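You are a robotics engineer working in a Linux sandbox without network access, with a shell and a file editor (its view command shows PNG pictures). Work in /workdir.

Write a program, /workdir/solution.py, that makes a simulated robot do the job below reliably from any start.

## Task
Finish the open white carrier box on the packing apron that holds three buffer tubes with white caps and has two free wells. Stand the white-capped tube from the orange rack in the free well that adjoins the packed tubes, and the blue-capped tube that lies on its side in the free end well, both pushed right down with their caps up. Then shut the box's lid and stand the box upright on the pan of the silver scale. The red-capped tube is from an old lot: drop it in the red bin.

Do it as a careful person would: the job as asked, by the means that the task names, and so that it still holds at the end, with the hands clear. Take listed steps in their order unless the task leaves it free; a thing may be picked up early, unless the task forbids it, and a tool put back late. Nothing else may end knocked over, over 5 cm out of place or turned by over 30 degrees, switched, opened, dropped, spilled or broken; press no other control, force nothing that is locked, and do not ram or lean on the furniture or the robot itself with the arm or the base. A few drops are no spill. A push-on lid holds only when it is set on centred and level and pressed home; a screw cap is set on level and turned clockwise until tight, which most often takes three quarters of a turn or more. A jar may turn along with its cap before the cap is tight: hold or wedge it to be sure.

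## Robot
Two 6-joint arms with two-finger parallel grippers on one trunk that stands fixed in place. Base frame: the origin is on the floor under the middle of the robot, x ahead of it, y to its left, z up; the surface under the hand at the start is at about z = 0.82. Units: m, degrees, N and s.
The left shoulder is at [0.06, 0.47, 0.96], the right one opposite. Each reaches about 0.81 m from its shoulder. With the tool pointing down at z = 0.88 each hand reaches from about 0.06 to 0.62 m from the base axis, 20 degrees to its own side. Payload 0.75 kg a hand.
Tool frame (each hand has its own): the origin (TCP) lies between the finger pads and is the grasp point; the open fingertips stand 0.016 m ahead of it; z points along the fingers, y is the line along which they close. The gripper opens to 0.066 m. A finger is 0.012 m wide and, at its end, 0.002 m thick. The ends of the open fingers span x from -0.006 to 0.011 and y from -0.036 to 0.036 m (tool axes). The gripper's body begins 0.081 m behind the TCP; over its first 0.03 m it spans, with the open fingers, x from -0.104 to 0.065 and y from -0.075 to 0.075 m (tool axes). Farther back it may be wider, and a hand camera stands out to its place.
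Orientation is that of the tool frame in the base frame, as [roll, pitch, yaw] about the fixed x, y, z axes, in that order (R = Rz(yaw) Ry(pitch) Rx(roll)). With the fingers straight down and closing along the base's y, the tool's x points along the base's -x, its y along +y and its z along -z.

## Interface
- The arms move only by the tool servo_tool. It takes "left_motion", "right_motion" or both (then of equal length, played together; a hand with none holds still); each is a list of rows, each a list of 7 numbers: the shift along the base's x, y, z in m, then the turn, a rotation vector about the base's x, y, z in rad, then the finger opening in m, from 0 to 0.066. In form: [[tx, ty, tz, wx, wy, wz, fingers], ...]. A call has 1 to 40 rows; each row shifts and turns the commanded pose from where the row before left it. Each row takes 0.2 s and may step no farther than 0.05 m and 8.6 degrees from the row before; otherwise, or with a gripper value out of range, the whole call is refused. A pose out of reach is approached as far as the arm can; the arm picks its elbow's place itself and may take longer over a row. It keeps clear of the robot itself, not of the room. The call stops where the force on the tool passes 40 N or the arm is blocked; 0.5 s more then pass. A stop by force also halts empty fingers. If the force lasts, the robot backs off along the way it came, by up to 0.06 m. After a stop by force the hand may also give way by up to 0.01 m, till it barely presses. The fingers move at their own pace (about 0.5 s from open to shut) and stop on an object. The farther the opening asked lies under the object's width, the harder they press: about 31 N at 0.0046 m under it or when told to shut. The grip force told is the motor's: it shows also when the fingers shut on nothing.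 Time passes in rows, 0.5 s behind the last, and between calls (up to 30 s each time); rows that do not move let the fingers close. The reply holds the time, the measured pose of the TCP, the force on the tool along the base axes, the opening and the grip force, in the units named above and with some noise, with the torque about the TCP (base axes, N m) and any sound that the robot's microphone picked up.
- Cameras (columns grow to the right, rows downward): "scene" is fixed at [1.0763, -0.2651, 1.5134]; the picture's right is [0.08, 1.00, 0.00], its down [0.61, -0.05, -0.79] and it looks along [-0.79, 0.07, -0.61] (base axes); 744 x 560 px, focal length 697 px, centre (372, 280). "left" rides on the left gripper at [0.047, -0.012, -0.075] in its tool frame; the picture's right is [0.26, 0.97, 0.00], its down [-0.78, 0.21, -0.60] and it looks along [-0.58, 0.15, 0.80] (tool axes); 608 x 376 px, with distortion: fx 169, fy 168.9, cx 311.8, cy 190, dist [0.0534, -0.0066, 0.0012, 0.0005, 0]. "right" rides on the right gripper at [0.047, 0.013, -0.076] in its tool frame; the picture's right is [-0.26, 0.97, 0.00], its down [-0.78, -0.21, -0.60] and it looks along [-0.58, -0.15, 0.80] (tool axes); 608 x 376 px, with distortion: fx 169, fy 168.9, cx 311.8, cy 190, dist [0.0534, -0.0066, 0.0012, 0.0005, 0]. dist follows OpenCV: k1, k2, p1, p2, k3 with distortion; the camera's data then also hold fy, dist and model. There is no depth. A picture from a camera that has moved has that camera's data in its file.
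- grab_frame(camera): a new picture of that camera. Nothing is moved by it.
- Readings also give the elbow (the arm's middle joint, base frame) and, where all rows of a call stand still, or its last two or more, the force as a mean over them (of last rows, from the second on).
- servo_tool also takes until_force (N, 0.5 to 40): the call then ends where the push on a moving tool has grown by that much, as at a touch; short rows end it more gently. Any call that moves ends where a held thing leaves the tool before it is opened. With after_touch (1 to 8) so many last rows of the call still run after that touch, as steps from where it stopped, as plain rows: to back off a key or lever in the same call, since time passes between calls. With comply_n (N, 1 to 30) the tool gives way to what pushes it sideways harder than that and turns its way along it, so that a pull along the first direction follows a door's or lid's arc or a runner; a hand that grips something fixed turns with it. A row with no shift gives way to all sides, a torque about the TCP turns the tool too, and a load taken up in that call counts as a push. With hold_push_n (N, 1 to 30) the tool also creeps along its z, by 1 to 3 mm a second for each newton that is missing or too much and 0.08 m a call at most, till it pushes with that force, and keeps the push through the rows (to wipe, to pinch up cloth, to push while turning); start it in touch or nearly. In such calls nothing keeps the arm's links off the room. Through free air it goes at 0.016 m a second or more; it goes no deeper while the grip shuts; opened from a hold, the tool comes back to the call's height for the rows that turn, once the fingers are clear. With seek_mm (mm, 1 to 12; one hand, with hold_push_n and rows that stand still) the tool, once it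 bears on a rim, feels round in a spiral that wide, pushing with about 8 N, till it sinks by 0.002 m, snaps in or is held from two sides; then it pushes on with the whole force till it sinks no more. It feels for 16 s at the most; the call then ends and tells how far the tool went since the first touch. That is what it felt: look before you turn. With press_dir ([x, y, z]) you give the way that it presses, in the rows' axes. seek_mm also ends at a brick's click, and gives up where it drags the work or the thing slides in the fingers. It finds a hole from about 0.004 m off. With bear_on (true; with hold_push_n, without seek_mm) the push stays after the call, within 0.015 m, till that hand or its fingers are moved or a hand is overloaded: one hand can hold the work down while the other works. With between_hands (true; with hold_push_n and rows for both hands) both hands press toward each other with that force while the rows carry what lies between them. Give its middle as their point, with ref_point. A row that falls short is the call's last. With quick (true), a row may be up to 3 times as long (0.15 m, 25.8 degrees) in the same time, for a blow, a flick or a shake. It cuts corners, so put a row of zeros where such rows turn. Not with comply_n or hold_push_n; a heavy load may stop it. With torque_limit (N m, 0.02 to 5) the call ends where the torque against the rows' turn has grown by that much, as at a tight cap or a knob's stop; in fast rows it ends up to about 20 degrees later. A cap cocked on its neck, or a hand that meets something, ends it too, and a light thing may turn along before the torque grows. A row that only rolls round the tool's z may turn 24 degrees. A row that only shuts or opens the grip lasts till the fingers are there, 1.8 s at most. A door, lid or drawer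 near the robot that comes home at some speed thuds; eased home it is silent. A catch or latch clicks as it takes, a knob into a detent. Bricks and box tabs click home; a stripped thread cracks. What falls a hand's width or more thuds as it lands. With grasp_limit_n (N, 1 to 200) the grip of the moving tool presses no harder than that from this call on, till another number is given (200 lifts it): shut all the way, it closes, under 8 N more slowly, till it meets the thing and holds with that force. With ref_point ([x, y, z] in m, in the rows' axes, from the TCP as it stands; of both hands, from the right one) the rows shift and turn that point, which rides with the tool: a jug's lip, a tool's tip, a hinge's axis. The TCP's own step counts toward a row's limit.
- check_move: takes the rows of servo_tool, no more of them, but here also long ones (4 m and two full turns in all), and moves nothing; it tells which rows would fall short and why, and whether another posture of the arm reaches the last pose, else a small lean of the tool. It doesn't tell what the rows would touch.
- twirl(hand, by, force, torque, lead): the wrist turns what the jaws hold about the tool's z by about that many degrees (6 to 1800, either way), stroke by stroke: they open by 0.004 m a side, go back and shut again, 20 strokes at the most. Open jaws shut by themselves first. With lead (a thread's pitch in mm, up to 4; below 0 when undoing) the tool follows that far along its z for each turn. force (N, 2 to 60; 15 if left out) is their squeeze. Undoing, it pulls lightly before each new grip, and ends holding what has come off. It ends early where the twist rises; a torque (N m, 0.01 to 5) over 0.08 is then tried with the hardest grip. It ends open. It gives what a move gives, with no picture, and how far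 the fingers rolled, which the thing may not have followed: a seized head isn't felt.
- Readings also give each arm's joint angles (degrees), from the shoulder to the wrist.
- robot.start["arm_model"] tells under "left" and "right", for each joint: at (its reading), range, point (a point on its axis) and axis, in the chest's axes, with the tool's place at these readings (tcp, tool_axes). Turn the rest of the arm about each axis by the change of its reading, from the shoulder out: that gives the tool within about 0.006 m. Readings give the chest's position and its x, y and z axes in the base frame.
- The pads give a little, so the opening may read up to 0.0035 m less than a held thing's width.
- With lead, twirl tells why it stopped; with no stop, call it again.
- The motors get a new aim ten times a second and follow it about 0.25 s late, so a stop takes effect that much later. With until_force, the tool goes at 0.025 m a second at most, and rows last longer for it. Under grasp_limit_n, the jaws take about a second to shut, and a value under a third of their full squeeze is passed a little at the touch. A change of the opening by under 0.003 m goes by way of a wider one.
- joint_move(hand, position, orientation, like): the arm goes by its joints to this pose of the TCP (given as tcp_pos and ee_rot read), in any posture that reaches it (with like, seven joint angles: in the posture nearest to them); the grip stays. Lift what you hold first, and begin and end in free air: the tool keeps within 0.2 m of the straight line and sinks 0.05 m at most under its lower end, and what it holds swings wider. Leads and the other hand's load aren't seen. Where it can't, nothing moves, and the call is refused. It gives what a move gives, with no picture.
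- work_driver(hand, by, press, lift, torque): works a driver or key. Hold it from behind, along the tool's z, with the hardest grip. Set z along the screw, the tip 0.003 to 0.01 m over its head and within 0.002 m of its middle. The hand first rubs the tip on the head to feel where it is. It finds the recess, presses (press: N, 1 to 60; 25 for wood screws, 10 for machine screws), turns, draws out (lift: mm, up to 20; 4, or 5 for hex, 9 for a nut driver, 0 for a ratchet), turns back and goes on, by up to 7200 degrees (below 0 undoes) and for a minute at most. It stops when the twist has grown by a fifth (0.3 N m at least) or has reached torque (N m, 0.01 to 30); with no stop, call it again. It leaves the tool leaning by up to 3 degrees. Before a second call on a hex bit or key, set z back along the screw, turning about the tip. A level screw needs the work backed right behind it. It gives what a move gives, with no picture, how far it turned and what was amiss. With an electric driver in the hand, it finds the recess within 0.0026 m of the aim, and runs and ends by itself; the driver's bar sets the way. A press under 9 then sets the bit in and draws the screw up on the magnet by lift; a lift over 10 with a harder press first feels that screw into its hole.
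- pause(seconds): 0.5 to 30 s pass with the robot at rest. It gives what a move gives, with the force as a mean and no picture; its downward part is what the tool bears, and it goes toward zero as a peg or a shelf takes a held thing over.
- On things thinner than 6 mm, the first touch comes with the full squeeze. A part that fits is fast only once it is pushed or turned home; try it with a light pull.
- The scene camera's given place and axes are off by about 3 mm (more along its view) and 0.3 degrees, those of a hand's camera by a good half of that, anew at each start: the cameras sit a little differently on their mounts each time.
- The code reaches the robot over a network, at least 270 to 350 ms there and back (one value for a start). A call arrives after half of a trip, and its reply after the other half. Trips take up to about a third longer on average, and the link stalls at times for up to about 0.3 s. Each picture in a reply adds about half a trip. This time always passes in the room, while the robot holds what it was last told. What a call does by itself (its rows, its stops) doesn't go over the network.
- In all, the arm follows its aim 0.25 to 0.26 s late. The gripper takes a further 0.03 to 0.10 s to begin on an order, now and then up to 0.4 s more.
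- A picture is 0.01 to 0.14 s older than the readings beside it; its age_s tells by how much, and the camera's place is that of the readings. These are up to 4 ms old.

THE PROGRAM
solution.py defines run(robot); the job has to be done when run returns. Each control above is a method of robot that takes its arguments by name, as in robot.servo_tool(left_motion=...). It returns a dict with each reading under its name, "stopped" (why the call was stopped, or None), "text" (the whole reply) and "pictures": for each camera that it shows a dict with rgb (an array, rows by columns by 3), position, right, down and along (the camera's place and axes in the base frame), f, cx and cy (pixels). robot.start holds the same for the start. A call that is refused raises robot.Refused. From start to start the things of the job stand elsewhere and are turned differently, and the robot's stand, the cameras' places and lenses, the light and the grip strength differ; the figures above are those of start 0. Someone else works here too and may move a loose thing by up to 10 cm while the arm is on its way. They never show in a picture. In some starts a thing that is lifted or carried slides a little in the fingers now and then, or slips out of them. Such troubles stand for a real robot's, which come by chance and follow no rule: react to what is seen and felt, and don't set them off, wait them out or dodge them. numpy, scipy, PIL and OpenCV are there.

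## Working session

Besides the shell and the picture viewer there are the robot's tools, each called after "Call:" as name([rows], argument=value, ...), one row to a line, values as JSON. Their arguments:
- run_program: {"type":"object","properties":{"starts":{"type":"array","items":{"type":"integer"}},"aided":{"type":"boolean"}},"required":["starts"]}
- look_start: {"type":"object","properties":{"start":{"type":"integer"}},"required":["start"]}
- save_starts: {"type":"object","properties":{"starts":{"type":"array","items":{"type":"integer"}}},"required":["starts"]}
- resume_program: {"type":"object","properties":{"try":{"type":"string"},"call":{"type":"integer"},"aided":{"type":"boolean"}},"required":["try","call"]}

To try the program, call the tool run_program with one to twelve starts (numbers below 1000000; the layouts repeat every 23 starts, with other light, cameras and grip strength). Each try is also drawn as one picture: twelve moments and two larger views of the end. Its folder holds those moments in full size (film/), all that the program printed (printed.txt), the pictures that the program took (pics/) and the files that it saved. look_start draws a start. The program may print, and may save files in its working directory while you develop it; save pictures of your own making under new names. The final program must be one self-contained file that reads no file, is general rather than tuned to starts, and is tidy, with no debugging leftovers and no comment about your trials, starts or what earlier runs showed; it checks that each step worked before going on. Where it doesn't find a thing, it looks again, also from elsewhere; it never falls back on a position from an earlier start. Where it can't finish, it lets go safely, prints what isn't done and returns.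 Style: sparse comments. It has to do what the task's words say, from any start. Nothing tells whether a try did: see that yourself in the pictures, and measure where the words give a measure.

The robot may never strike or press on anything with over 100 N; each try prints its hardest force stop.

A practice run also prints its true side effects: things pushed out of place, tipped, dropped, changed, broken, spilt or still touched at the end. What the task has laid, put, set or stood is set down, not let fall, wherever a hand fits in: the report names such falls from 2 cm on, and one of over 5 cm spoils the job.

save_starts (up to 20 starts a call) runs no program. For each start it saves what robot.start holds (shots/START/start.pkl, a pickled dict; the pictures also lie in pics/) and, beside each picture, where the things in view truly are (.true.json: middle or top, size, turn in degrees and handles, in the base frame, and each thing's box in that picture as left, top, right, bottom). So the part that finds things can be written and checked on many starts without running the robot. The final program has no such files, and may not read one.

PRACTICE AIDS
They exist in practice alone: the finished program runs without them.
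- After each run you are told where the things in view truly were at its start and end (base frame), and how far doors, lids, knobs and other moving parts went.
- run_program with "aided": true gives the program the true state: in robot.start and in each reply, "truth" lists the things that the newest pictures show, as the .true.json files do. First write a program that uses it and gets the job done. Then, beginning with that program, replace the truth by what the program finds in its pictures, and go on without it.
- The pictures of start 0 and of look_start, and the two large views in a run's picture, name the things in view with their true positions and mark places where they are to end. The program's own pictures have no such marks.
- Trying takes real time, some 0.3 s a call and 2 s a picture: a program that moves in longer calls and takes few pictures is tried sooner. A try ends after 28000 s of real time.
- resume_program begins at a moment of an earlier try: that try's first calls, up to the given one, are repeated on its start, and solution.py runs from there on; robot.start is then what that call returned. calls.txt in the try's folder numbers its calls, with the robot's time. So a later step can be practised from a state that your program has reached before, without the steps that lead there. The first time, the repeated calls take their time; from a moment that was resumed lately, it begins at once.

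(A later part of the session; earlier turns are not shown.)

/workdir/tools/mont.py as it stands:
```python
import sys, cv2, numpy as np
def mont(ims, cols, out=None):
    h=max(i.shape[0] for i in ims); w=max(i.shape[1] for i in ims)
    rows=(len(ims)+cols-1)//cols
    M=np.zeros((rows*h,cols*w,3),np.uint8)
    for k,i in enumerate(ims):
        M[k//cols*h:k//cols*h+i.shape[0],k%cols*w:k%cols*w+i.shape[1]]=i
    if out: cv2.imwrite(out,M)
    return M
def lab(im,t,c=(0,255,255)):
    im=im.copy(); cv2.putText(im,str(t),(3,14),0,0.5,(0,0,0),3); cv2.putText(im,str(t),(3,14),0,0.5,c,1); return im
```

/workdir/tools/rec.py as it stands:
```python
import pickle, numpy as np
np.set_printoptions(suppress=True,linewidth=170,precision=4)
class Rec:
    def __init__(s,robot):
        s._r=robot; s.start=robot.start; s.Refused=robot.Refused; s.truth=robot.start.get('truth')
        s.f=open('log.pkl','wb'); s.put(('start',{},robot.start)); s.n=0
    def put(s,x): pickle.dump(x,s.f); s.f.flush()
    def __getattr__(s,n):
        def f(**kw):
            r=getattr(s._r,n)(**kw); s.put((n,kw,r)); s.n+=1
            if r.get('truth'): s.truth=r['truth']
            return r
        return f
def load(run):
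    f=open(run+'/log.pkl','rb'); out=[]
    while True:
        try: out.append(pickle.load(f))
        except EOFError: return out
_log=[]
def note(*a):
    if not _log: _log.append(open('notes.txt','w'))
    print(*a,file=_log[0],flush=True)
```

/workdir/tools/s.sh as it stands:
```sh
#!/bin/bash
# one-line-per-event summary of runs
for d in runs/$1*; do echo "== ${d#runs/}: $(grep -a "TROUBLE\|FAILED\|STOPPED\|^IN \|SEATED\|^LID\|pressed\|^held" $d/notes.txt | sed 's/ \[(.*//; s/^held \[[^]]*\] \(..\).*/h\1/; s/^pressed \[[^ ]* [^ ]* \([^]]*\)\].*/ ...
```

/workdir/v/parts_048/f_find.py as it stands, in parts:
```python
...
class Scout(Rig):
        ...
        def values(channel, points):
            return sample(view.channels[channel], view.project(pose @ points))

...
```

View /workdir/v/a.png

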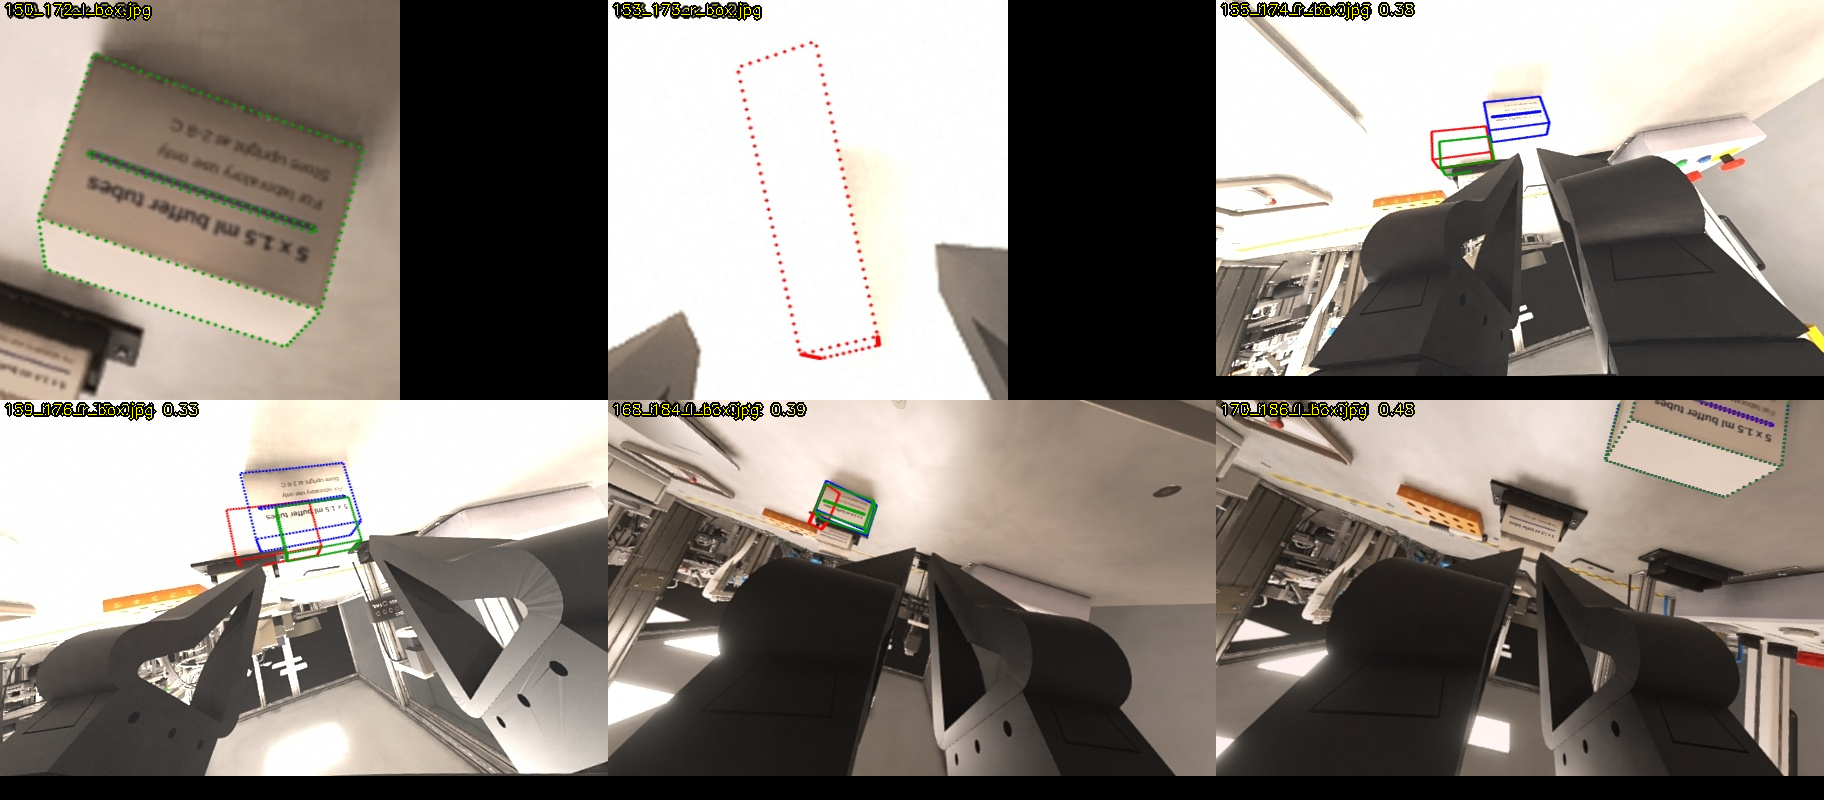

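```bash
cd /workdir; tools/s.sh 055 | cut -c1-330; ls shots | tr '\n' ' '; echo; ls -d runs/*/log.pkl | wc -l; cat tools/env.py; cat tools/tracing.py
```

```text
== 055_start164: h55;in1;S0.80 tint 0.01 proud 1.5 [] [];h72;in1;S0.52 tint 0.42 proud -0.2 [] [];LID [0.7  0.24 0.16 0.16] [];p52.4;LID [0.55 0.47 0.22] [];h91;bin224
== 055_start165: h53;in1;S0.79 tint 0.02 proud 0.4 [] [];h74;in1;S0.62 tint 0.45 proud -0.9 [] [];LID [0.76 0.25 0.17 0.16] [];p52.2;LID [0.69 0.58 0.29] [];h88;bin216
== 055_start167: h55;in1;S0.87 tint 0.02 proud 0.9 [] [];h74;in1;S0.46 tint 0.38 proud -0.7 [] [];LID [0.69 0.26 0.23 0.23] [];p51.8;LID [0.71 0.66 0.36] [];h87;bin192
== 055_start168: h56;in1;S0.87 tint 0.01 proud 0.3 [] [];h76;in1;S0.49 tint 0.46 proud 1.0 [] [];LID [0.65 0.28 0.22 0.22] [];p52.2;LID [0.7  0.6  0.31] [];h90;bin214
== 055_start169: h46;in1;S0.86 tint 0.02 proud 0.6 [] [];h73;in1;S0.53 tint 0.49 proud 0.6 [] [];LID [0.69 0.37 0.26 0.26] [];p52.2;LID [0.58 0.49 0.21] [];TROUBLE Lost('the box is not where it was') 153;TROUBLE Missing('the box is nowhere to be seen') 195;FAILED the box is nowhere to be seen;h89;bin247
== 055_start170: h56;in1;S0.78 tint 0.04 proud 1.0 [] [];h75;in1;S0.44 tint 0.46 proud 1.2 [] [];LID [0.62 0.28 0.18 0.23] [];p53.4;LID [0.6  0.52 0.26] [];h86;bin214
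== 055_start171: h55;in1;S0.91 tint 0.02 proud 0.6 [] [];h75;in1;S0.56 tint 0.42 proud 0.9 [] [];LID [0.79 0.32 0.2  0.19] [];p53.1;LID [0.7  0.6  0.32] [];h86;bin210
== 055_start172: h54;in1;S0.77 tint 0.04 proud 1.2 [] [];h75;in1;S0.44 tint 0.36 proud -1.4 [] [];LID [0.77 0.39 0.23 0.23] [];p53.3;LID [0.64 0.55 0.3 ] [];h87;bin212
== 055_start173: h54;in1;S0.87 tint 0.04 proud 0.6 [] [];h75;in1;S0.38 tint 0.42 proud 0.9 [] [];LID [0.74 0.3  0.18 0.21] [];p51.2;LID [0.67 0.6  0.34] [];h90;bin231
== 055_start174: h45;in1;S0.89 tint 0.05 proud 0.8 [] [];h73;in1;S0.44 tint 0.46 proud -0.5 [] [];LID [0.74 0.3  0.18 0.17] [];p50.6;LID [0.64 0.54 0.27] [];h89;bin218
== 055_start175: h47;in1;S0.90 tint 0.03 proud 0.1 [] [];h75;in1;S0.44 tint 0.52 proud -0.7 [] [];LID [0.73 0.36 0.27 0.27] [];p52.5;LID [0.62 0.53 0.28] [];h91;bin234
== 055_start365: h35;in2;S0.89 tint 0.01 proud 0.1 [] [];h74;in1;S0.65 tint 0.49 proud 1.3 [] [];LID [0.53 0.31 0.25 0.25] [];p51.8;LID [0.58 0.47 0.23] [];h12;bin224
0 1 10 11 12 13 132 14 142 144 145 146 147 148 149 15 150 151 152 155 16 17 18 19 2 20 21 22 23 24 25 250 26 27 28 29 3 30 31 32 33 34 35 36 37 38 39 4 5 6 7 8 9 
73
import sys,glob,pickle,json,time; sys.path.insert(0,'/workdir/tools')
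from rec import load
from mont import mont,lab
for _f in sorted(glob.glob('/workdir/parts/*.py')): exec(compile(open(_f).read(),_f,'exec'))
def start(i): return pickle.load(open(f'/workdir/shots/{i}/start.pkl','rb'))
def readpose(s,h): return Pose(s[h+'_tcp_pos'],Rotation.from_euler('xyz',s[h+'_ee_rot'],degrees=True).as_matrix())
def frames(run):
    L=load(run); st=L[0][2]; out=[]
    for k,(n,kw,r) in enumerate(L):
        if 'left_tcp_pos' in r: st=r
        if n=='grab_frame': out.append((k,kw['camera'],r['pictures'][kw['camera']],st,r.get('truth')))
    return out
def bgr(v): return np.ascontiguousarray(v.rgb[...,::-1])
def overlay(v,items,k=4,pad=25,size=None):
    """items: (shape,pose,colour)"""
    pts=[(in_picture(v,p,s(p.inv@v.pose.p))[1],c) for s,p,c in items]
    allp=np.vstack([p for p,c in pts]+[np.zeros((0,2))])
    if not len(allp): allp=np.array([[300,180.]])
    c=(allp.min(0)+allp.max(0))/2; half=(allp.max(0)-allp.min(0)).max()/2+pad
    size=size or 480; k=size/(2*half)
    M=np.array([[k,0,size/2-k*c[0]],[0,k,size/2-k*c[1]]])
    im=cv2.warpAffine(bgr(v),M,(size,size),flags=cv2.INTER_CUBIC)
    for p,col in pts:
        for u in p: cv2.circle(im,tuple(np.round((M@[*u,1])*16).astype(int)),20,col,-1,cv2.LINE_AA,4)
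    return im
def tlist(T): return T['things'] if isinstance(T,dict) else T
def truebox(T):
    t=[t for t in tlist(T) if t['name']=='carrier box' and abs(t['foot_top_z'][0]-.826)>.002 and t['centre'][0]<.52][0]
    return flat(*t['centre'][:2],t['foot_top_z'][0],t['yaw']+90)
def rect(v,P,z,w,h,k=3000,grid=True):
    xs=(np.arange(int(w*k))+.5)/k-w/2; ys=(np.arange(int(h*k))+.5)/k-h/2
    g=np.stack(np.meshgrid(xs,-ys),-1); g=np.dstack([g,np.full(g.shape[:2],z)])
    px=v.project(P@g).astype(np.float32)
    im=cv2.remap(bgr(v),px,None,cv2.INTER_CUBIC)
    if grid:
      for i in range(-10,11):
        for j in range(-10,11):
            cv2.circle(im,(int((w/2+i*.01)*k),int((h/2+j*.01)*k)),1 if i and j else 2,(255,0,0),-1)
    return im
def moved(shape,P):
    def f(eye):
        r=shape(P.inv@eye).copy(); r[:,:3]=P@r[:,:3]; r[:,3:6]=r[:,3:6]@P.R.T; r[:,6:9]=r[:,6:9]@P.R.T; return r
    return f
def world_shape(by):
    S=[moved(box_shape(),flat(.4,by,.82,0)),moved(box_shape(0),flat(.55,by-.08,.826,0)),moved(rack_shape,flat(.6453,by-.2448,.82,86)),moved(scale_shape,flat(.35,by-.26,.82,0))]
    return lambda eye: np.vstack([s(eye) for s in S])
def carried(cov,source,target):
    A=carrier(source,target); return A@cov@A.T
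def seen(run):
    f=open(run+'/seen.pkl','rb'); out=[]
    while True:
        try: out.append(pickle.load(f))
        except EOFError: return out
def pics(run):
    L=load(run); P={}
    for k,(n,kw,r) in enumerate(L):
        for c,p in (r.get('pictures') or {}).items(): P[k,c+' camera']=p
    return P
def seen_views(run,pat,least=-9):
    P=pics(run)
    for k,cam,name,merit,vp,fp,free in seen(run):
        if pat in name and merit>least:
            ks=[j for j in range(k,max(k-4,-1),-1) if (j,cam) in P]
            if not ks: continue
            V=View(P[ks[0],cam]); V.pose=Pose(*vp); V.camera=cam; V.free=np.unpackbits(free)[:V.height*V.width].reshape(V.height,V.width)
            yield k,V,name,merit,Pose(*fp)
# development only: appended to the program
import sys; sys.path.insert(0,'/workdir/tools')
from rec import Rec,note
from mont import lab
import os
_n=[0]
def fmt(d): return '[%s]'%' '.join('%.1f'%x for x in np.asarray(d)*np.r_[[1e3]*3,[57.3]*3][:len(d)])
def TRACE(rig,view,name,shape,found,least):
    k=getattr(rig.robot,'n',0); _n[0]+=1
    note('  see',k,view.camera[0],name.split('-')[0],'%.2f/%.2f'%(found.score,found.merit),'n%d'%found.seen,fmt(found.revision[2]),'wide' if np.ndim(found.loose) else '','' if found.merit>least else 'REJECT')
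    import pickle
    with open('seen.pkl','ab') as f: pickle.dump((k,view.camera,name,found.merit,(view.pose.p,view.pose.R),(found.pose.p,found.pose.R),np.packbits(view.free)),f)
    rows,at,_,_=in_picture(view,found.pose,shape(found.pose.inv@view.pose.p))
    if not len(at): return
    c=(at.min(0)+at.max(0))/2; half=(at.max(0)-at.min(0)).max()/2+14; size=360; s=size/(2*half)
    M=np.array([[s,0,size/2-s*c[0]],[0,s,size/2-s*c[1]]])
    im=cv2.warpAffine(np.ascontiguousarray(view.rgb[...,::-1]),M,(size,size),flags=cv2.INTER_CUBIC)
    for u in at: cv2.circle(im,tuple(np.round((M@[*u,1])*16).astype(int)),16,(0,160,0) if found.merit>least else (0,0,255),-1,cv2.LINE_AA,4)
    os.makedirs('tr',exist_ok=True)
    cv2.imwrite('tr/%03d_%03d_%s_%s.jpg'%(k,_n[0],view.camera[0],name.split('-')[0].replace(' ','')),lab(im,'%d %s %s %.2f'%(k,view.camera[0],name,found.merit)))
def tlist(T): return T['things'] if isinstance(T,dict) else T
def MISS(arm,miss): note('    miss',arm.side[0],fmt(miss),arm.rig.state['stopped'] or '')
def TRUTH(rig,name,near=None):
    T=[t for t in tlist(getattr(rig.robot,'truth',None) or []) if t['name'].startswith(name)]
    if near is not None and T: T=[min(T,key=lambda t:norm(np.array(t.get('centre',t.get('top')))-near))]
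    return [(t.get('centre',t.get('top')),t.get('tilt',t.get('now')),t.get('yaw')) for t in T]
def PLAN(what,cost,choice): note('PLAN',what,'%.2f'%cost,[getattr(c,'side',None) or (np.round(c,2).tolist() if np.ndim(c)==0 and not isinstance(c,Pose) else ('h%.0f l%.0f'%(heading(c[:,2]),angle(c[:,2],-Z)) if np.ndim(c)==2 else '')) for c in choice if c is not None])
def STATE(job):
    b=job.world.pose('box').p
    return TRUTH(job,'carrier',b)+TRUTH(job,'box lid',b)
def STOP(arm): note('STOPPED',arm.side,arm.rig.robot.n,arm.rig.state['stopped'],arm.width,arm.value('ft_force'),arm.rig.state.get('heard'))
def ROUTE(arm,lift,spare,ends): note('    route',arm.side[0],lift,'%.3f'%spare,np.round(ends,3))
def HUNT(rig,view,name,fits):
    k=rig.robot.n; _n[0]+=1
    note('HUNT',k,view.camera[0],name,' | '.join('%.2f%s (%.3f %.3f %.0f)'%(f.merit,'c%.2f'%f.caps if hasattr(f,'caps') else '',*f.pose.p[:2],heading(f.pose.R[:,2 if name in CAPS else 0])) for f in fits[:4]))
    im=np.ascontiguousarray(view.rgb[...,::-1]); shape=rig.bare_shape(name)
    for f,c in list(zip(fits,((0,160,0),(255,0,0),(0,0,255))))[::-1]:
        for u in in_picture(view,f.pose,shape(f.pose.inv@view.pose.p))[1]: cv2.circle(im,tuple(np.round(u*16).astype(int)),8,c,-1,cv2.LINE_AA,4)
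    os.makedirs('hunt',exist_ok=True)
    cv2.imwrite('hunt/%03d_%03d_%s_%s.jpg'%(k,_n[0],view.camera[0],name.split('-')[0].replace(' ','')),lab(im,'%d %s %s'%(k,name,' '.join('%.2f'%f.merit for f in fits[:3]))))
    with open('hunts.pkl','ab') as f: pickle.dump((k,view.camera,name,(view.pose.p,view.pose.R),np.packbits(view.free)),f)
import pickle
RECORD=Rec
WATCH_FOLD=False
def FOLDING(job,arm,key):
    tool=job.world.between(arm.side,BOX)[0]
    tip=min((tool@(FINGERTIP+s*arm.width/2*Y) for s in (-1,1)),key=lambda p:p[0])
    if WATCH_FOLD: job.robot.grab_frame(camera=arm.side)
    note('FOLDING',np.round(key,1),fmt(tip),STATE(job) if WATCH_FOLD else '',job.state.get('heard') or '')
```

```bash
cd /workdir; for d in runs/0[345]*; do [ -f $d/notes.txt ] && echo "${d#runs/} $(awk '/^folded/{f=1} /STEP drop/{f=0} f' $d/notes.txt | grep -a " box " | grep -a "see" | head -9 | awk '{split($5,a,"/"); printf "%s%s ", $3, a[2]}') | $(awk '/PLAN carry/{f=1} f' $d/notes.txt | grep -a "see .* box" | head -1 | sed 's/.*\[//; s/\].*//')"; done | awk 'NF>3' | cut -c1-120
```

```text
030_start46 l0.46 l0.44 l0.34 box  | 
030_start50 l0.53 l0.60 l0.61  | 
030_start57 l0.41 l0.51 l0.33 l0.57 l0.49 l0.53 l0.56 l0.59 l0.61  | 
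030_start59 l0.63 l0.66 l0.57  | 
030_start64 l0.60 l0.56 l0.60  | 
030_start66 l0.73 l0.60 l0.63  | 
031_start46 l0.76 l0.65 l0.68  | 
031_start50 l0.80 l0.56 l0.64  | 
031_start57 l0.71 l0.64 l0.55  | 
031_start59 l0.74 l0.55 l0.60  | 
031_start64 l0.71 l0.58 l0.59  | 
031_start66 l0.63 l0.54 l0.59  | 
032_start100 l0.78 l0.65 l0.51 r0.60 r0.76 r0.70 r0.71  | 2.7 0.0 1.4 0.1 -0.5 0.3
032_start101 l0.74 l0.64 l0.62 l0.74 l0.67 l0.66 l0.67  | 0.4 0.2 -0.1 -0.1 -0.2 0.2
032_start102 l0.74 l0.63 l0.62 l0.65 l0.79 l0.58 l0.64  | 0.2 1.2 -0.8 0.2 -0.3 -0.0
032_start103 l0.70 l0.58 l0.57 l0.71 l0.51 l0.55 l0.72  | 1.6 1.3 -0.4 0.1 -0.8 0.4
032_start104 l0.75 l0.56 l0.64 l0.80 l0.79 l0.68 l0.73  | 0.4 -1.1 0.8 -0.2 0.2 0.3
032_start105 l0.73 l0.58 l0.62 r0.68 r0.63 r0.63 r0.72  | 1.6 -2.2 -0.2 -0.1 -0.5 0.8
032_start106 l0.67 l0.64 l0.61 r0.63 r0.77 r0.77 r0.74  | 4.2 -0.7 0.4 0.0 0.1 -0.8
032_start107 l0.64 l0.56 l0.59 l0.60 l0.61 l0.60 l0.51  | 0.2 -0.8 0.4 -0.1 -0.5 0.2
032_start108 l0.74 l0.57 l0.65 l0.79 l0.75 l0.68 l0.67  | -0.5 -1.5 1.3 -0.2 0.1 0.3
032_start109 l0.74 l0.64 l0.67 r0.72 r0.76 r0.62 r0.80  | 5.7 -0.3 0.8 0.1 -1.0 0.3
034_start112 l0.70 l0.64 l0.54 l0.67 l0.67 l0.64 l0.64  | -0.4 -1.2 0.1 -0.5 -0.0 -0.0
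034_start158 l0.62 l0.60 l0.51 l0.62 l0.70 l0.71 l0.78  | -0.5 -0.7 0.0 -0.3 -0.2 0.5
035_start120 l0.73 l0.64 l0.61 l0.77 l0.70 l0.62 l0.66  | -0.0 -0.1 0.4 -0.1 -0.0 -0.1
035_start135 l0.71 l0.51 l0.64 l0.74 l0.64 l0.67 l0.77  | 0.7 -0.7 0.6 0.1 -0.3 0.7
035_start181 l0.65 l0.48 l0.59 l0.78 l0.71 l0.65 l0.66  | -0.6 -1.4 -0.1 -0.6 0.1 0.2
035_start204 l0.68 l0.52 l0.65 l0.69 l0.68 l0.85 l0.80  | 0.4 -1.8 0.0 -0.6 -0.2 -0.1
035_start227 l0.68 l0.40 l0.59 l0.63 l0.69 l0.68 l0.60  | -0.1 0.7 0.3 0.1 0.0 -0.3
037_start120 l0.64 l0.65 l0.64 l0.63 l0.74 l0.62 l0.68  | -0.2 -0.6 0.2 -0.1 -0.2 0.0
037_start135 l0.72 l0.62 l0.59 l0.75 l0.65 l0.63 l0.67  | -1.1 -1.9 -0.1 -0.5 0.0 0.5
037_start204 l0.61 l0.67 l0.67 l0.79 l0.69 l0.73 l0.73  | 0.4 -1.4 0.2 -0.6 -0.1 0.0
038_start120 l0.59 l0.63 l0.62 l0.63 l0.67 l0.69 l0.65  | 0.2 -2.1 0.9 -0.1 -0.4 -0.4
039_start112 l0.65 l0.50 l0.56 l0.67 l0.66 l0.71 l0.58  | -1.4 -0.8 -0.2 -0.4 0.1 0.2
039_start204 l0.67 l0.54 l0.61 l0.72 l0.67 l0.67 l0.65  | -1.1 -2.0 0.0 -0.6 0.3 0.1
042_start250 l0.55 l0.54 l0.57 l0.80 l0.70 l0.79 l0.71  | 1.7 -0.6 0.3 -0.1 -0.8 0.5
046_start132 l0.68 l0.56 l0.56 r0.69 r0.75 r0.53 r0.77  | 4.6 -0.7 1.9 0.3 -0.6 0.0
046_start17 l0.74 l0.56 l0.57 r0.67 r0.66 r0.69 r0.67  | -0.8 -0.9 1.3 0.2 -0.1 -0.5
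055_start164 l0.69 l0.45 l0.53 l0.56 l0.77 l0.69 l0.59  | -0.8 -2.4 1.4 -0.3 -0.2 -1.1
055_start165 l0.74 l0.59 l0.62 l0.56 l0.61 l0.56 l0.65  | -2.6 -8.9 2.1 -0.6 -0.3 -3.1
055_start167 l0.66 l0.65 l0.69 l0.71 l0.72 l0.63 l0.57  | -0.7 -0.0 -0.1 0.0 -0.4 0.1
055_start168 l0.62 l0.65 l0.68 l0.79 l0.71 l0.70 l0.66  | 0.5 -1.1 1.1 -0.3 -0.1 -0.3
055_start169 l0.69 l0.59 l0.56 r0.26 box box  | 0.6 2.6 0.5 0.1 -0.0 0.3
055_start170 l0.61 l0.51 l0.58 l0.74 l0.66 l0.59 l0.64  | -0.6 -0.6 0.3 -0.1 -0.3 -0.2
055_start171 l0.79 l0.71 l0.68 l0.76 l0.61 l0.67 l0.64  | -1.8 -1.9 0.9 -0.3 0.3 0.0
055_start172 l0.74 l0.61 l0.63 l0.77 l0.81 l0.60 l0.68  | 1.2 -1.1 1.2 -0.2 -0.5 0.3
055_start173 l0.72 l0.60 l0.66 l0.72 l0.68 l0.71 l0.67  | 0.7 -1.8 1.2 -0.3 -0.3 0.1
055_start174 l0.74 l0.60 l0.59 r0.70 r0.66 r0.64 r0.72  | 2.7 -1.9 0.9 -0.1 -0.4 -0.0
055_start175 l0.71 l0.62 l0.60 r0.71 r0.68 r0.63 r0.74  | 2.1 -3.4 0.3 0.0 -0.0 -0.8
055_start365 l0.51 l0.62 l0.54 l0.74 l0.58 l0.78 l0.77  | -0.8 -2.2 -0.1 -0.5 0.0 0.1
```

```bash
cd /workdir; ls runs/054_start164/pics | head; cat > t22.py <<'E'
import glob,cv2,numpy as np,re,os
def gl(f):
    im=cv2.GaussianBlur(cv2.imread(f).astype(np.float32),(0,0),.6); g=cv2.erode(im.min(2),np.ones((3,3),np.uint8))>248
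    return g.mean(), np.percentile(im.mean(2),70)
done={}
for d in sorted(glob.glob('runs/0[3-9]*')):
    i=int(d.split('start')[1]); r={}
    for c in ('left','right','scene'):
        fs=sorted(glob.glob(d+'/pics/*%s*.png'%c)+glob.glob(d+'/pics/*%s*.jpg'%c))
        if len(fs)>1:
            a=np.array([gl(f) for f in fs[::max(len(fs)//6,1)]]); r[c]=(a[0,0],np.median(a[:,0]),a[:,0].max(),np.median(a[:,1]))
    if len(r)==3: done[i]=r
print(len(done))
for i,r in sorted(done.items()):
    if max(v[2] for v in r.values())>.06: print(i,*['%s %.2f %.2f %.2f %3d |'%(c[0],*v) for c,v in r.items()])
print(np.sort([int(v[3]) for r in done.values() for c,v in r.items() if c!='scene']))
E
OMP_NUM_THREADS=1 python t22.py
```

```text
000_left.json
000_left.png
000_right.json
000_right.png
000_scene.json
000_scene.png
004_left.json
004_left.png
007_left.json
007_left.png
53
17 l 0.15 0.15 0.26 213 | r 0.03 0.01 0.07 163 | s 0.04 0.04 0.04 193 |
129 l 0.03 0.03 0.11 193 | r 0.00 0.00 0.06 165 | s 0.00 0.00 0.00 178 |
132 l 0.02 0.00 0.06 192 | r 0.00 0.09 0.16 172 | s 0.03 0.03 0.03 167 |
133 l 0.00 0.00 0.06 188 | r 0.00 0.00 0.01 155 | s 0.02 0.02 0.02 194 |
136 l 0.00 0.00 0.01 181 | r 0.00 0.01 0.08 163 | s 0.02 0.02 0.02 165 |
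137 l 0.08 0.10 0.20 205 | r 0.01 0.01 0.14 182 | s 0.01 0.02 0.02 196 |
138 l 0.06 0.10 0.23 229 | r 0.00 0.00 0.01 158 | s 0.00 0.00 0.00 146 |
139 l 0.02 0.01 0.06 192 | r 0.00 0.00 0.00 171 | s 0.00 0.00 0.00 171 |
140 l 0.01 0.00 0.01 186 | r 0.01 0.03 0.08 164 | s 0.01 0.00 0.01 191 |
142 l 0.00 0.00 0.03 192 | r 0.01 0.01 0.09 161 | s 0.00 0.00 0.00 185 |
145 l 0.00 0.00 0.08 182 | r 0.00 0.00 0.00 139 | s 0.04 0.04 0.04 181 |
146 l 0.01 0.01 0.04 179 | r 0.00 0.00 0.04 171 | s 0.06 0.06 0.07 198 |
148 l 0.01 0.03 0.07 190 | r 0.00 0.00 0.00 130 | s 0.00 0.00 0.00 151 |
149 l 0.04 0.08 0.13 219 | r 0.04 0.04 0.08 173 | s 0.00 0.00 0.00 161 |
152 l 0.20 0.14 0.28 220 | r 0.00 0.00 0.00 143 | s 0.00 0.00 0.00 158 |
153 l 0.01 0.01 0.13 190 | r 0.00 0.01 0.12 147 | s 0.00 0.00 0.00 175 |
160 l 0.03 0.05 0.16 204 | r 0.05 0.07 0.14 210 | s 0.00 0.00 0.00 175 |
163 l 0.05 0.04 0.09 207 | r 0.04 0.02 0.08 166 | s 0.00 0.00 0.00 187 |
164 l 0.02 0.01 0.08 188 | r 0.00 0.00 0.00 154 | s 0.01 0.01 0.01 164 |
165 l 0.00 0.00 0.03 171 | r 0.03 0.00 0.10 152 | s 0.00 0.00 0.00 142 |
167 l 0.03 0.03 0.10 187 | r 0.00 0.00 0.01 144 | s 0.00 0.00 0.00 167 |
169 l 0.02 0.01 0.02 170 | r 0.37 0.33 0.37 254 | s 0.00 0.00 0.00 154 |
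173 l 0.05 0.06 0.16 205 | r 0.04 0.04 0.10 152 | s 0.00 0.00 0.00 163 |
174 l 0.00 0.00 0.02 196 | r 0.02 0.03 0.08 203 | s 0.00 0.00 0.00 176 |
227 l 0.07 0.07 0.11 209 | r 0.08 0.05 0.08 203 | s 0.00 0.00 0.00 180 |
273 l 0.05 0.01 0.05 168 | r 0.00 0.00 0.03 153 | s 0.05 0.05 0.06 174 |
342 l 0.01 0.01 0.03 179 | r 0.06 0.07 0.10 169 | s 0.02 0.02 0.04 186 |
[130 138 139 139 142 143 143 143 144 144 145 145 146 146 147 147 148 150
 150 151 152 152 152 152 152 152 153 154 154 154 154 155 155 155 156 158
 158 159 160 161 161 162 163 163 163 164 164 165 166 168 168 169 169 170
 170 171 171 171 172 173 176 177 178 178 178 179 179 180 181 182 182 182
 184 186 187 187 187 188 188 188 190 190 190 190 191 192 192 192 192 193
 194 196 203 203 204 204 205 205 207 209 210 213 219 220 229 254]
```

Call:
save_starts(starts=[500,501,502,503,504,505,506,507,508,509,510,511,512,513,514,515,516,517,518,519])

```text
shots/500: start.pkl, pics/000_scene.true.json, pics/000_right.true.json, pics/000_left.true.json
shots/501: start.pkl, pics/000_scene.true.json, pics/000_right.true.json, pics/000_left.true.json
shots/502: start.pkl, pics/000_scene.true.json, pics/000_right.true.json, pics/000_left.true.json
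shots/503: start.pkl, pics/000_scene.true.json, pics/000_right.true.json, pics/000_left.true.json
shots/504: start.pkl, pics/000_scene.true.json, pics/000_right.true.json, pics/000_left.true.json
shots/505: start.pkl, pics/000_scene.true.json, pics/000_right.true.json, pics/000_left.true.json
shots/506: start.pkl, pics/000_scene.true.json, pics/000_right.true.json, pics/000_left.true.json
shots/507: start.pkl, pics/000_scene.true.json, pics/000_right.true.json, pics/000_left.true.json
shots/508: start.pkl, pics/000_scene.true.json, pics/000_right.true.json, pics/000_left.true.json
shots/509: start.pkl, pics/000_scene.true.json, pics/000_right.true.json, pics/000_left.true.json
shots/510: start.pkl, pics/000_scene.true.json, pics/000_right.true.json, pics/000_left.true.json
shots/511: start.pkl, pics/000_scene.true.json, pics/000_right.true.json, pics/000_left.true.json
shots/512: start.pkl, pics/000_scene.true.json, pics/000_right.true.json, pics/000_left.true.json
shots/513: start.pkl, pics/000_scene.true.json, pics/000_right.true.json, pics/000_left.true.json
shots/514: start.pkl, pics/000_scene.true.json, pics/000_right.true.json, pics/000_left.true.json
shots/515: start.pkl, pics/000_scene.true.json, pics/000_right.true.json, pics/000_left.true.json
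shots/516: start.pkl, pics/000_scene.true.json, pics/000_right.true.json, pics/000_left.true.json
shots/517: start.pkl, pics/000_scene.true.json, pics/000_right.true.json, pics/000_left.true.json
shots/518: start.pkl, pics/000_scene.true.json, pics/000_right.true.json, pics/000_left.true.json
shots/519: start.pkl, pics/000_scene.true.json, pics/000_right.true.json, pics/000_left.true.json
```

```bash
cd /workdir; cat parts/c_arm.py
```

```text
# ---------------------------------------------------------------- arms

JOINTS = [0, 1, 3, 4, 5, 6]
OPEN = 0.066
OUTREACH = 0.07  # with the wrist any nearer to the first joint's axis, the arm may swing round


class Chain:
    """Forward and inverse kinematics of one arm."""

    def __init__(self, start, side):
        model, chest = start["arm_model"][side], np.array(start["chest position"])
        self.at = np.radians(model["at"])[JOINTS]
        self.low, self.high = np.radians(model["range"])[JOINTS].T
        self.points = np.array(model["point"])[JOINTS] + chest
        self.axes = unit(np.array(model["axis"])[JOINTS])
        self.tool = Pose(model["tcp"] + chest, Rotation.from_matrix(np.array(model["tool_axes"]).T).as_matrix())
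        self.shoulder, self.wrist = self.points[1], self.tool.inv @ self.points[4]
        self.stretch = norm(self.points[2] - self.shoulder) + norm(self.points[4] - self.points[2])

    def links(self, q):
        R, t, axes, points = np.eye(3), np.zeros(3), [], []
        for axis, point, change in zip(self.axes, self.points, q - self.at):
            axes.append(R @ axis)
            points.append(R @ point + t)
            step = turn(axis * change)
            R, t = R @ step, t + R @ (point - step @ point)
        return Pose(t, R) @ self.tool, np.array(axes), np.array(points)

    def jacobian(self, q):
        now, axes, points = self.links(q)
        return np.vstack([np.cross(axes, now.p - points).T, axes.T])

    def forward(self, q):
        return self.links(q)[0]

    def outreach(self, q):
        _, axes, points = self.links(q)
        return (points[4] - points[0]) @ np.cross(axes[1], Z)

    def inverse(self, goal, q, steps=40):
        """Joint angles near q for a pose, or None."""
        for _ in range(steps):
            now, axes, points = self.links(q)
            miss = np.r_[goal.p - now.p, 0.3 * rotvec(goal.R @ now.R.T)]
            if norm(miss) < 2e-6:
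                return q
            J = np.vstack([np.cross(axes, now.p - points).T, 0.3 * axes.T])
            d = np.linalg.solve(J.T @ J + (1e-7 + 0.02 * miss @ miss) * np.eye(6), J.T @ miss)
            q = q + d * min(1.0, 0.5 / np.abs(d).max())
        return q if norm(miss) < 2e-4 else None

    def solve(self, goal):
        """Joint angles for a pose with the elbow up and the wrist unflipped, or None."""
        wrist = goal @ self.wrist - self.shoulder
        if not 0.2 < norm(wrist) < self.stretch:
            return None
        q = np.radians([0, 25, 70, 0, 60, 0])
        swing = wrap(heading(wrist) - heading(self.points[4] - self.shoulder))
        q[0] = self.at[0] + self.axes[0, 2] * np.radians(swing)
        twist = self.forward(q).R.T @ goal.R
        q[5] = np.arctan2(twist[1, 0] - twist[0, 1], twist[0, 0] + twist[1, 1])
        q = self.inverse(goal, q)
        if q is None:
            return None
        if np.sin(q[4]) < 0:
            q = q * (1, 1, 1, 1, -1, 1) + (0, 0, 0, np.pi, 0, np.pi)
        q = np.radians(wrap(np.degrees(q)))
        return q if self.strain(q) < np.inf and self.outreach(q) > OUTREACH else None

    def strain(self, q):
        """How near the joints are to their ends, to full stretch and to a straight wrist."""
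        spare = np.degrees(np.r_[q - self.low, self.high - q, 2.4 - abs(q[3]), q[4], q[2]])
        least, plenty = np.r_[[4] * 13, 10, 32], np.r_[[20] * 13, 28, 68]
        cost = np.r_[[1] * 14, 5] @ np.maximum((plenty - spare) / (plenty - least), 0) ** 2
        return cost if (spare > least).all() else np.inf


class Play:
    """Learns by how much each joint's command must lead it: friction, sag and a drifting rest.

    The last six states are the error in the commanded pose that the program keeps track of."""

    def __init__(self):
        self.state = np.radians(np.r_[0.2, 1.05, 0.45, 0.22, 0.22, 0.25, 0, 2.4, 0.8, 2, 1.5, 0, np.zeros(12)])
        doubt = np.r_[0.08, 0.25, 0.15, 0.1, 0.1, 0.12, 0, 0.8, 0.8, 1.5, 1.5, 0, [0.1] * 6, [0] * 6]
        self.cov = np.diag(np.radians(doubt) ** 2)
        self.doubt_command(0.01, 1.5)

    def doubt_command(self, shift, degrees):
        self.cov[18:, :] = self.cov[:, 18:] = 0
        self.cov[18:, 18:] = spread(shift, degrees)

    def lead(self, J, way):
        return self.state[:6] * way + self.state[6:12] * J[2] + self.state[12:18]

    def learn(self, J, R, lag, way, travel):
        self.cov[12:18, 12:18] += np.diag(np.radians(0.02 + 0.004 * np.degrees(travel) * np.ones(6)) ** 2)
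        inverse = J.T @ np.linalg.inv(J @ J.T + 1e-5 * np.eye(6))
        H = np.hstack([np.diag(way), np.diag(J[2]), np.eye(6), inverse[:, :3], inverse[:, 3:] @ R])
        noise = np.diag(np.where(way == 0, self.state[:6], 0) ** 2 + np.radians(0.05) ** 2)
        noise = noise + inverse @ spread(0.5 * MM, 0.14) @ inverse.T
        gain = self.cov @ H.T @ np.linalg.inv(H @ self.cov @ H.T + noise)
        self.state += gain @ (lag - self.lead(J, way))
        self.cov -= gain @ H @ self.cov
        self.state[:6] = np.maximum(self.state[:6], np.radians(0.03))
        error, self.state[18:] = self.state[18:].copy(), 0
        return error


class Arm:
    """Goals are true poses of the tool; joint angles are always those that the motors read."""

    def __init__(self, rig, side):
        self.rig, self.world, self.side, self.camera = rig, rig.world, side, side + " camera"
        self.chain, self.opening = Chain(rig.state, side), OPEN
        self.q = np.radians(self.value("joint angles"))[JOINTS]
        self.world.add_arm(self)
        self.sense()
        self.mount = self.chain.forward(self.q).inv @ View(rig.state["pictures"][side]).pose
        self.world.put(self.camera, self.mount, spread([0.0012, 0.0012, 0.0018], 0.2), side)
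        self.start_afresh()

    def start_afresh(self):
        self.play, self.command = Play(), self.chain.forward(self.q)
        self.learn(self.q, np.zeros(6), 0.0)

    def value(self, name):
        return np.array(self.rig.state[f"{self.side}_{name}"])

    @property
    def tool(self):
        return self.world.pose(self.side)

    @property
    def width(self):
        return float(self.value("grip_width"))

    @property
    def load(self):
        return next((name for name in THINGS if self.world.parent.get(name) == self.side), None)

    def sense(self):
        """Takes the joint angles from the last reply, refined by the finer reading of the tool's place."""
        coarse = np.radians(self.value("joint angles"))[JOINTS]
        J, miss = self.chain.jacobian(coarse)[:3], self.value("tcp_pos") - self.chain.forward(coarse).p
        q = coarse + J.T @ np.linalg.solve(J @ J.T + 1e-3 * np.eye(3), miss)
        self.world.loosen(self.side, q - self.q)
        self.q = q

    def tool_at(self, q):
        return self.chain.forward(q + self.world.offsets(self.side, q)) @ self.world.value[self.side]

    def joints(self, goal, near=None):
        def offsets(q):
            return self.world.offsets(self.side, q)

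        goal = goal @ self.world.value[self.side].inv
        q = self.chain.solve(goal) if near is None else self.chain.inverse(goal, near + offsets(near))
        return None if q is None else q - offsets(q - offsets(q))

    def send(self, poses, opening=None, **options):
        if opening is not None:
            self.opening = float(np.clip(opening, 0.0, OPEN))
        rows, stopped = [], False
        for pose in poses:
            d, w = pose.p - self.command.p, rotvec(pose.R @ self.command.R.T)
            n = int(max(norm(d) / 0.049, np.degrees(norm(w)) / 8.4)) + 1
            rows += [[*map(float, np.r_[d, w] / n), self.opening]] * n
            self.command = pose
        for i in range(0, len(rows), 40):
            self.rig.state = self.rig.robot.servo_tool(**{f"{self.side}_motion": rows[i:i + 40]}, **options)
            for arm in self.rig.arms.values():
                arm.sense()
            stopped = self.rig.state["stopped"] or "out of reach" in self.rig.state["text"]
            if stopped:
                STOP(self)
                self.command = self.chain.forward(self.q)
                self.play.doubt_command(0.4 * MM, 0.1)
                break
        if self.load and self.opening == 0 and self.width < 0.005:
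            raise Lost(self.release(spread(0.03, 20)))
        return not stopped

    def release(self, cov):
        """Notes that the hand no longer holds its load."""
        name = self.load
        self.world.attach(name, None, cov)
        return name

    def learn(self, aim, way, travel):
        error = self.play.learn(self.chain.jacobian(self.q), self.command.R, aim - self.q, way, travel)
        self.command = Pose(self.command.p - error[:3], self.command.R @ turn(-error[3:]))

    def follow(self, path, opening=None, free=True, **options):
        """Runs through joint angles, each command leading by the joint's play; at the end it lets the joints rest."""
        start = before = self.q
        aims, way = [], np.zeros(6)
        for q in path:
            J = self.chain.jacobian(q)
            moving = np.abs(q - before) > np.radians(0.025)
            way = np.where(moving, np.sign(q - before), way)
            if not aims:
                aims.append(before + self.play.lead(J, 0.7 * way))
            aims.append(q + self.play.lead(J, way))
            before = np.where(moving, q, before)
        aim = aims[-1]
        aims += [aim] * 2 + [q + self.play.lead(J, 0.15 * way)] * free
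        done = self.send([self.chain.forward(q) for q in aims], opening, **options)
        if done and free:
            went = self.q - start
            moved, urged = np.abs(went) > np.radians(0.12), (path[-1] - start) * way > np.radians(0.2)
            sure = np.where(moved, (np.sign(went) == way) | (np.abs(went) > 0.05), urged)
            self.learn(np.where(sure, aim, aims[-1]), np.where(sure, way, 0), np.abs(went).max())
        return done

    def untangle(self, q):
        """Goes to joint angles from a posture that no path of the tool leads out of."""
        pose = self.chain.forward(q)
        self.rig.state = self.rig.robot.joint_move(
            hand=self.side, position=pose.p.tolist(), like=np.insert(np.degrees(q), 2, 0).tolist(),
            orientation=Rotation.from_matrix(pose.R).as_euler("xyz", degrees=True).tolist())
        self.sense()
        self.start_afresh()

    def line(self, goal, step=0.02, begin=None):
        """Joint angles along the straight way to a pose, or None."""
        q = self.q if begin is None else begin
        begin, path = self.tool_at(q), []
        d = goal.minus(begin)
        n = int(max(norm(d[:3]) / step, np.degrees(norm(d[3:])) / 6)) + 1
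        for i in range(1, n + 1):
            q = self.joints(begin.toward(goal, i / n), q)
            if q is None or (q < self.chain.low).any() or (q > self.chain.high).any():
                return None
            path.append(q)
        return path

    def sweep(self, begin, goal):
        """Joint angles along the straight way in joint space."""
        poses = [self.chain.forward(begin + (goal - begin) * s) for s in np.linspace(0, 1, 9)]
        steps = np.array([b.minus(a) for a, b in zip(poses, poses[1:])])
        n = int(8 * max(np.linalg.norm(steps[:, :3], axis=1).max() / 0.03,
                        np.degrees(np.linalg.norm(steps[:, 3:], axis=1).max()) / 7.5,
                        np.degrees(np.abs(goal - begin).max()) / 80)) + 1
        return [begin + (goal - begin) * i / n for i in range(1, n + 1)]

    def move(self, goal, step=0.02, **options):
        path = self.line(goal, step)
        if path is None:
            raise Unreachable(f"the {self.side} arm does not reach")
        return self.follow(path, **options)

    def settle(self, goal, within, point):
        """Moves until a point of the tool is where the goal has it, within so much along each base axis."""
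        for _ in range(4):
            MISS(self, self.tool @ point - goal @ point)
            if (np.abs(self.tool @ point - goal @ point) < within).all():
                break
            self.move(goal, 0.008)

    def grip(self, opening, **options):
        self.send([self.command] * 3, opening, **options)
        return self.width
```

Call:
save_starts(starts=[520,521,522,523,524,525,526,527,528,529,530,531,532,533,534,535,536,537,538,539])

```text
shots/520: start.pkl, pics/000_scene.true.json, pics/000_right.true.json, pics/000_left.true.json
shots/521: start.pkl, pics/000_scene.true.json, pics/000_right.true.json, pics/000_left.true.json
shots/522: start.pkl, pics/000_scene.true.json, pics/000_right.true.json, pics/000_left.true.json
shots/523: start.pkl, pics/000_scene.true.json, pics/000_right.true.json, pics/000_left.true.json
shots/524: start.pkl, pics/000_scene.true.json, pics/000_right.true.json, pics/000_left.true.json
shots/525: start.pkl, pics/000_scene.true.json, pics/000_right.true.json, pics/000_left.true.json
shots/526: start.pkl, pics/000_scene.true.json, pics/000_right.true.json, pics/000_left.true.json
shots/527: start.pkl, pics/000_scene.true.json, pics/000_right.true.json, pics/000_left.true.json
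shots/528: start.pkl, pics/000_scene.true.json, pics/000_right.true.json, pics/000_left.true.json
shots/529: start.pkl, pics/000_scene.true.json, pics/000_right.true.json, pics/000_left.true.json
shots/530: start.pkl, pics/000_scene.true.json, pics/000_right.true.json, pics/000_left.true.json
shots/531: start.pkl, pics/000_scene.true.json, pics/000_right.true.json, pics/000_left.true.json
shots/532: start.pkl, pics/000_scene.true.json, pics/000_right.true.json, pics/000_left.true.json
shots/533: start.pkl, pics/000_scene.true.json, pics/000_right.true.json, pics/000_left.true.json
shots/534: start.pkl, pics/000_scene.true.json, pics/000_right.true.json, pics/000_left.true.json
shots/535: start.pkl, pics/000_scene.true.json, pics/000_right.true.json, pics/000_left.true.json
shots/536: start.pkl, pics/000_scene.true.json, pics/000_right.true.json, pics/000_left.true.json
shots/537: start.pkl, pics/000_scene.true.json, pics/000_right.true.json, pics/000_left.true.json
shots/538: start.pkl, pics/000_scene.true.json, pics/000_right.true.json, pics/000_left.true.json
shots/539: start.pkl, pics/000_scene.true.json, pics/000_right.true.json, pics/000_left.true.json
```

Call:
save_starts(starts=[540,541,542,543,544,545,546,547,548,549,550,551,552,553,554,555,556,557,558,559])

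```text
shots/540: start.pkl, pics/000_scene.true.json, pics/000_right.true.json, pics/000_left.true.json
shots/541: start.pkl, pics/000_scene.true.json, pics/000_right.true.json, pics/000_left.true.json
shots/542: start.pkl, pics/000_scene.true.json, pics/000_right.true.json, pics/000_left.true.json
shots/543: start.pkl, pics/000_scene.true.json, pics/000_right.true.json, pics/000_left.true.json
shots/544: start.pkl, pics/000_scene.true.json, pics/000_right.true.json, pics/000_left.true.json
shots/545: start.pkl, pics/000_scene.true.json, pics/000_right.true.json, pics/000_left.true.json
shots/546: start.pkl, pics/000_scene.true.json, pics/000_right.true.json, pics/000_left.true.json
shots/547: start.pkl, pics/000_scene.true.json, pics/000_right.true.json, pics/000_left.true.json
shots/548: start.pkl, pics/000_scene.true.json, pics/000_right.true.json, pics/000_left.true.json
shots/549: start.pkl, pics/000_scene.true.json, pics/000_right.true.json, pics/000_left.true.json
shots/550: start.pkl, pics/000_scene.true.json, pics/000_right.true.json, pics/000_left.true.json
shots/551: start.pkl, pics/000_scene.true.json, pics/000_right.true.json, pics/000_left.true.json
shots/552: start.pkl, pics/000_scene.true.json, pics/000_right.true.json, pics/000_left.true.json
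shots/553: start.pkl, pics/000_scene.true.json, pics/000_right.true.json, pics/000_left.true.json
shots/554: start.pkl, pics/000_scene.true.json, pics/000_right.true.json, pics/000_left.true.json
shots/555: start.pkl, pics/000_scene.true.json, pics/000_right.true.json, pics/000_left.true.json
shots/556: start.pkl, pics/000_scene.true.json, pics/000_right.true.json, pics/000_left.true.json
shots/557: start.pkl, pics/000_scene.true.json, pics/000_right.true.json, pics/000_left.true.json
shots/558: start.pkl, pics/000_scene.true.json, pics/000_right.true.json, pics/000_left.true.json
shots/559: start.pkl, pics/000_scene.true.json, pics/000_right.true.json, pics/000_left.true.json
```

Call:
save_starts(starts=[560,561,562,563,564,565,566,567,568,569,570,571,572,573,574,575,576,577,578,579])

```text
shots/560: start.pkl, pics/000_scene.true.json, pics/000_right.true.json, pics/000_left.true.json
shots/561: start.pkl, pics/000_scene.true.json, pics/000_right.true.json, pics/000_left.true.json
shots/562: start.pkl, pics/000_scene.true.json, pics/000_right.true.json, pics/000_left.true.json
shots/563: start.pkl, pics/000_scene.true.json, pics/000_right.true.json, pics/000_left.true.json
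shots/564: start.pkl, pics/000_scene.true.json, pics/000_right.true.json, pics/000_left.true.json
shots/565: start.pkl, pics/000_scene.true.json, pics/000_right.true.json, pics/000_left.true.json
shots/566: start.pkl, pics/000_scene.true.json, pics/000_right.true.json, pics/000_left.true.json
shots/567: start.pkl, pics/000_scene.true.json, pics/000_right.true.json, pics/000_left.true.json
shots/568: start.pkl, pics/000_scene.true.json, pics/000_right.true.json, pics/000_left.true.json
shots/569: start.pkl, pics/000_scene.true.json, pics/000_right.true.json, pics/000_left.true.json
shots/570: start.pkl, pics/000_scene.true.json, pics/000_right.true.json, pics/000_left.true.json
shots/571: start.pkl, pics/000_scene.true.json, pics/000_right.true.json, pics/000_left.true.json
shots/572: start.pkl, pics/000_scene.true.json, pics/000_right.true.json, pics/000_left.true.json
shots/573: start.pkl, pics/000_scene.true.json, pics/000_right.true.json, pics/000_left.true.json
shots/574: start.pkl, pics/000_scene.true.json, pics/000_right.true.json, pics/000_left.true.json
shots/575: start.pkl, pics/000_scene.true.json, pics/000_right.true.json, pics/000_left.true.json
shots/576: start.pkl, pics/000_scene.true.json, pics/000_right.true.json, pics/000_left.true.json
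shots/577: start.pkl, pics/000_scene.true.json, pics/000_right.true.json, pics/000_left.true.json
shots/578: start.pkl, pics/000_scene.true.json, pics/000_right.true.json, pics/000_left.true.json
shots/579: start.pkl, pics/000_scene.true.json, pics/000_right.true.json, pics/000_left.true.json
```

Call:
save_starts(starts=[580,581,582,583,584,585,586,587,588,589,590,591,592,593,594,595,596,597,598,599])

```text
shots/580: start.pkl, pics/000_scene.true.json, pics/000_right.true.json, pics/000_left.true.json
shots/581: start.pkl, pics/000_scene.true.json, pics/000_right.true.json, pics/000_left.true.json
shots/582: start.pkl, pics/000_scene.true.json, pics/000_right.true.json, pics/000_left.true.json
shots/583: start.pkl, pics/000_scene.true.json, pics/000_right.true.json, pics/000_left.true.json
shots/584: start.pkl, pics/000_scene.true.json, pics/000_right.true.json, pics/000_left.true.json
shots/585: start.pkl, pics/000_scene.true.json, pics/000_right.true.json, pics/000_left.true.json
shots/586: start.pkl, pics/000_scene.true.json, pics/000_right.true.json, pics/000_left.true.json
shots/587: start.pkl, pics/000_scene.true.json, pics/000_right.true.json, pics/000_left.true.json
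shots/588: start.pkl, pics/000_scene.true.json, pics/000_right.true.json, pics/000_left.true.json
shots/589: start.pkl, pics/000_scene.true.json, pics/000_right.true.json, pics/000_left.true.json
shots/590: start.pkl, pics/000_scene.true.json, pics/000_right.true.json, pics/000_left.true.json
shots/591: start.pkl, pics/000_scene.true.json, pics/000_right.true.json, pics/000_left.true.json
shots/592: start.pkl, pics/000_scene.true.json, pics/000_right.true.json, pics/000_left.true.json
shots/593: start.pkl, pics/000_scene.true.json, pics/000_right.true.json, pics/000_left.true.json
shots/594: start.pkl, pics/000_scene.true.json, pics/000_right.true.json, pics/000_left.true.json
shots/595: start.pkl, pics/000_scene.true.json, pics/000_right.true.json, pics/000_left.true.json
shots/596: start.pkl, pics/000_scene.true.json, pics/000_right.true.json, pics/000_left.true.json
shots/597: start.pkl, pics/000_scene.true.json, pics/000_right.true.json, pics/000_left.true.json
shots/598: start.pkl, pics/000_scene.true.json, pics/000_right.true.json, pics/000_left.true.json
shots/599: start.pkl, pics/000_scene.true.json, pics/000_right.true.json, pics/000_left.true.json
```

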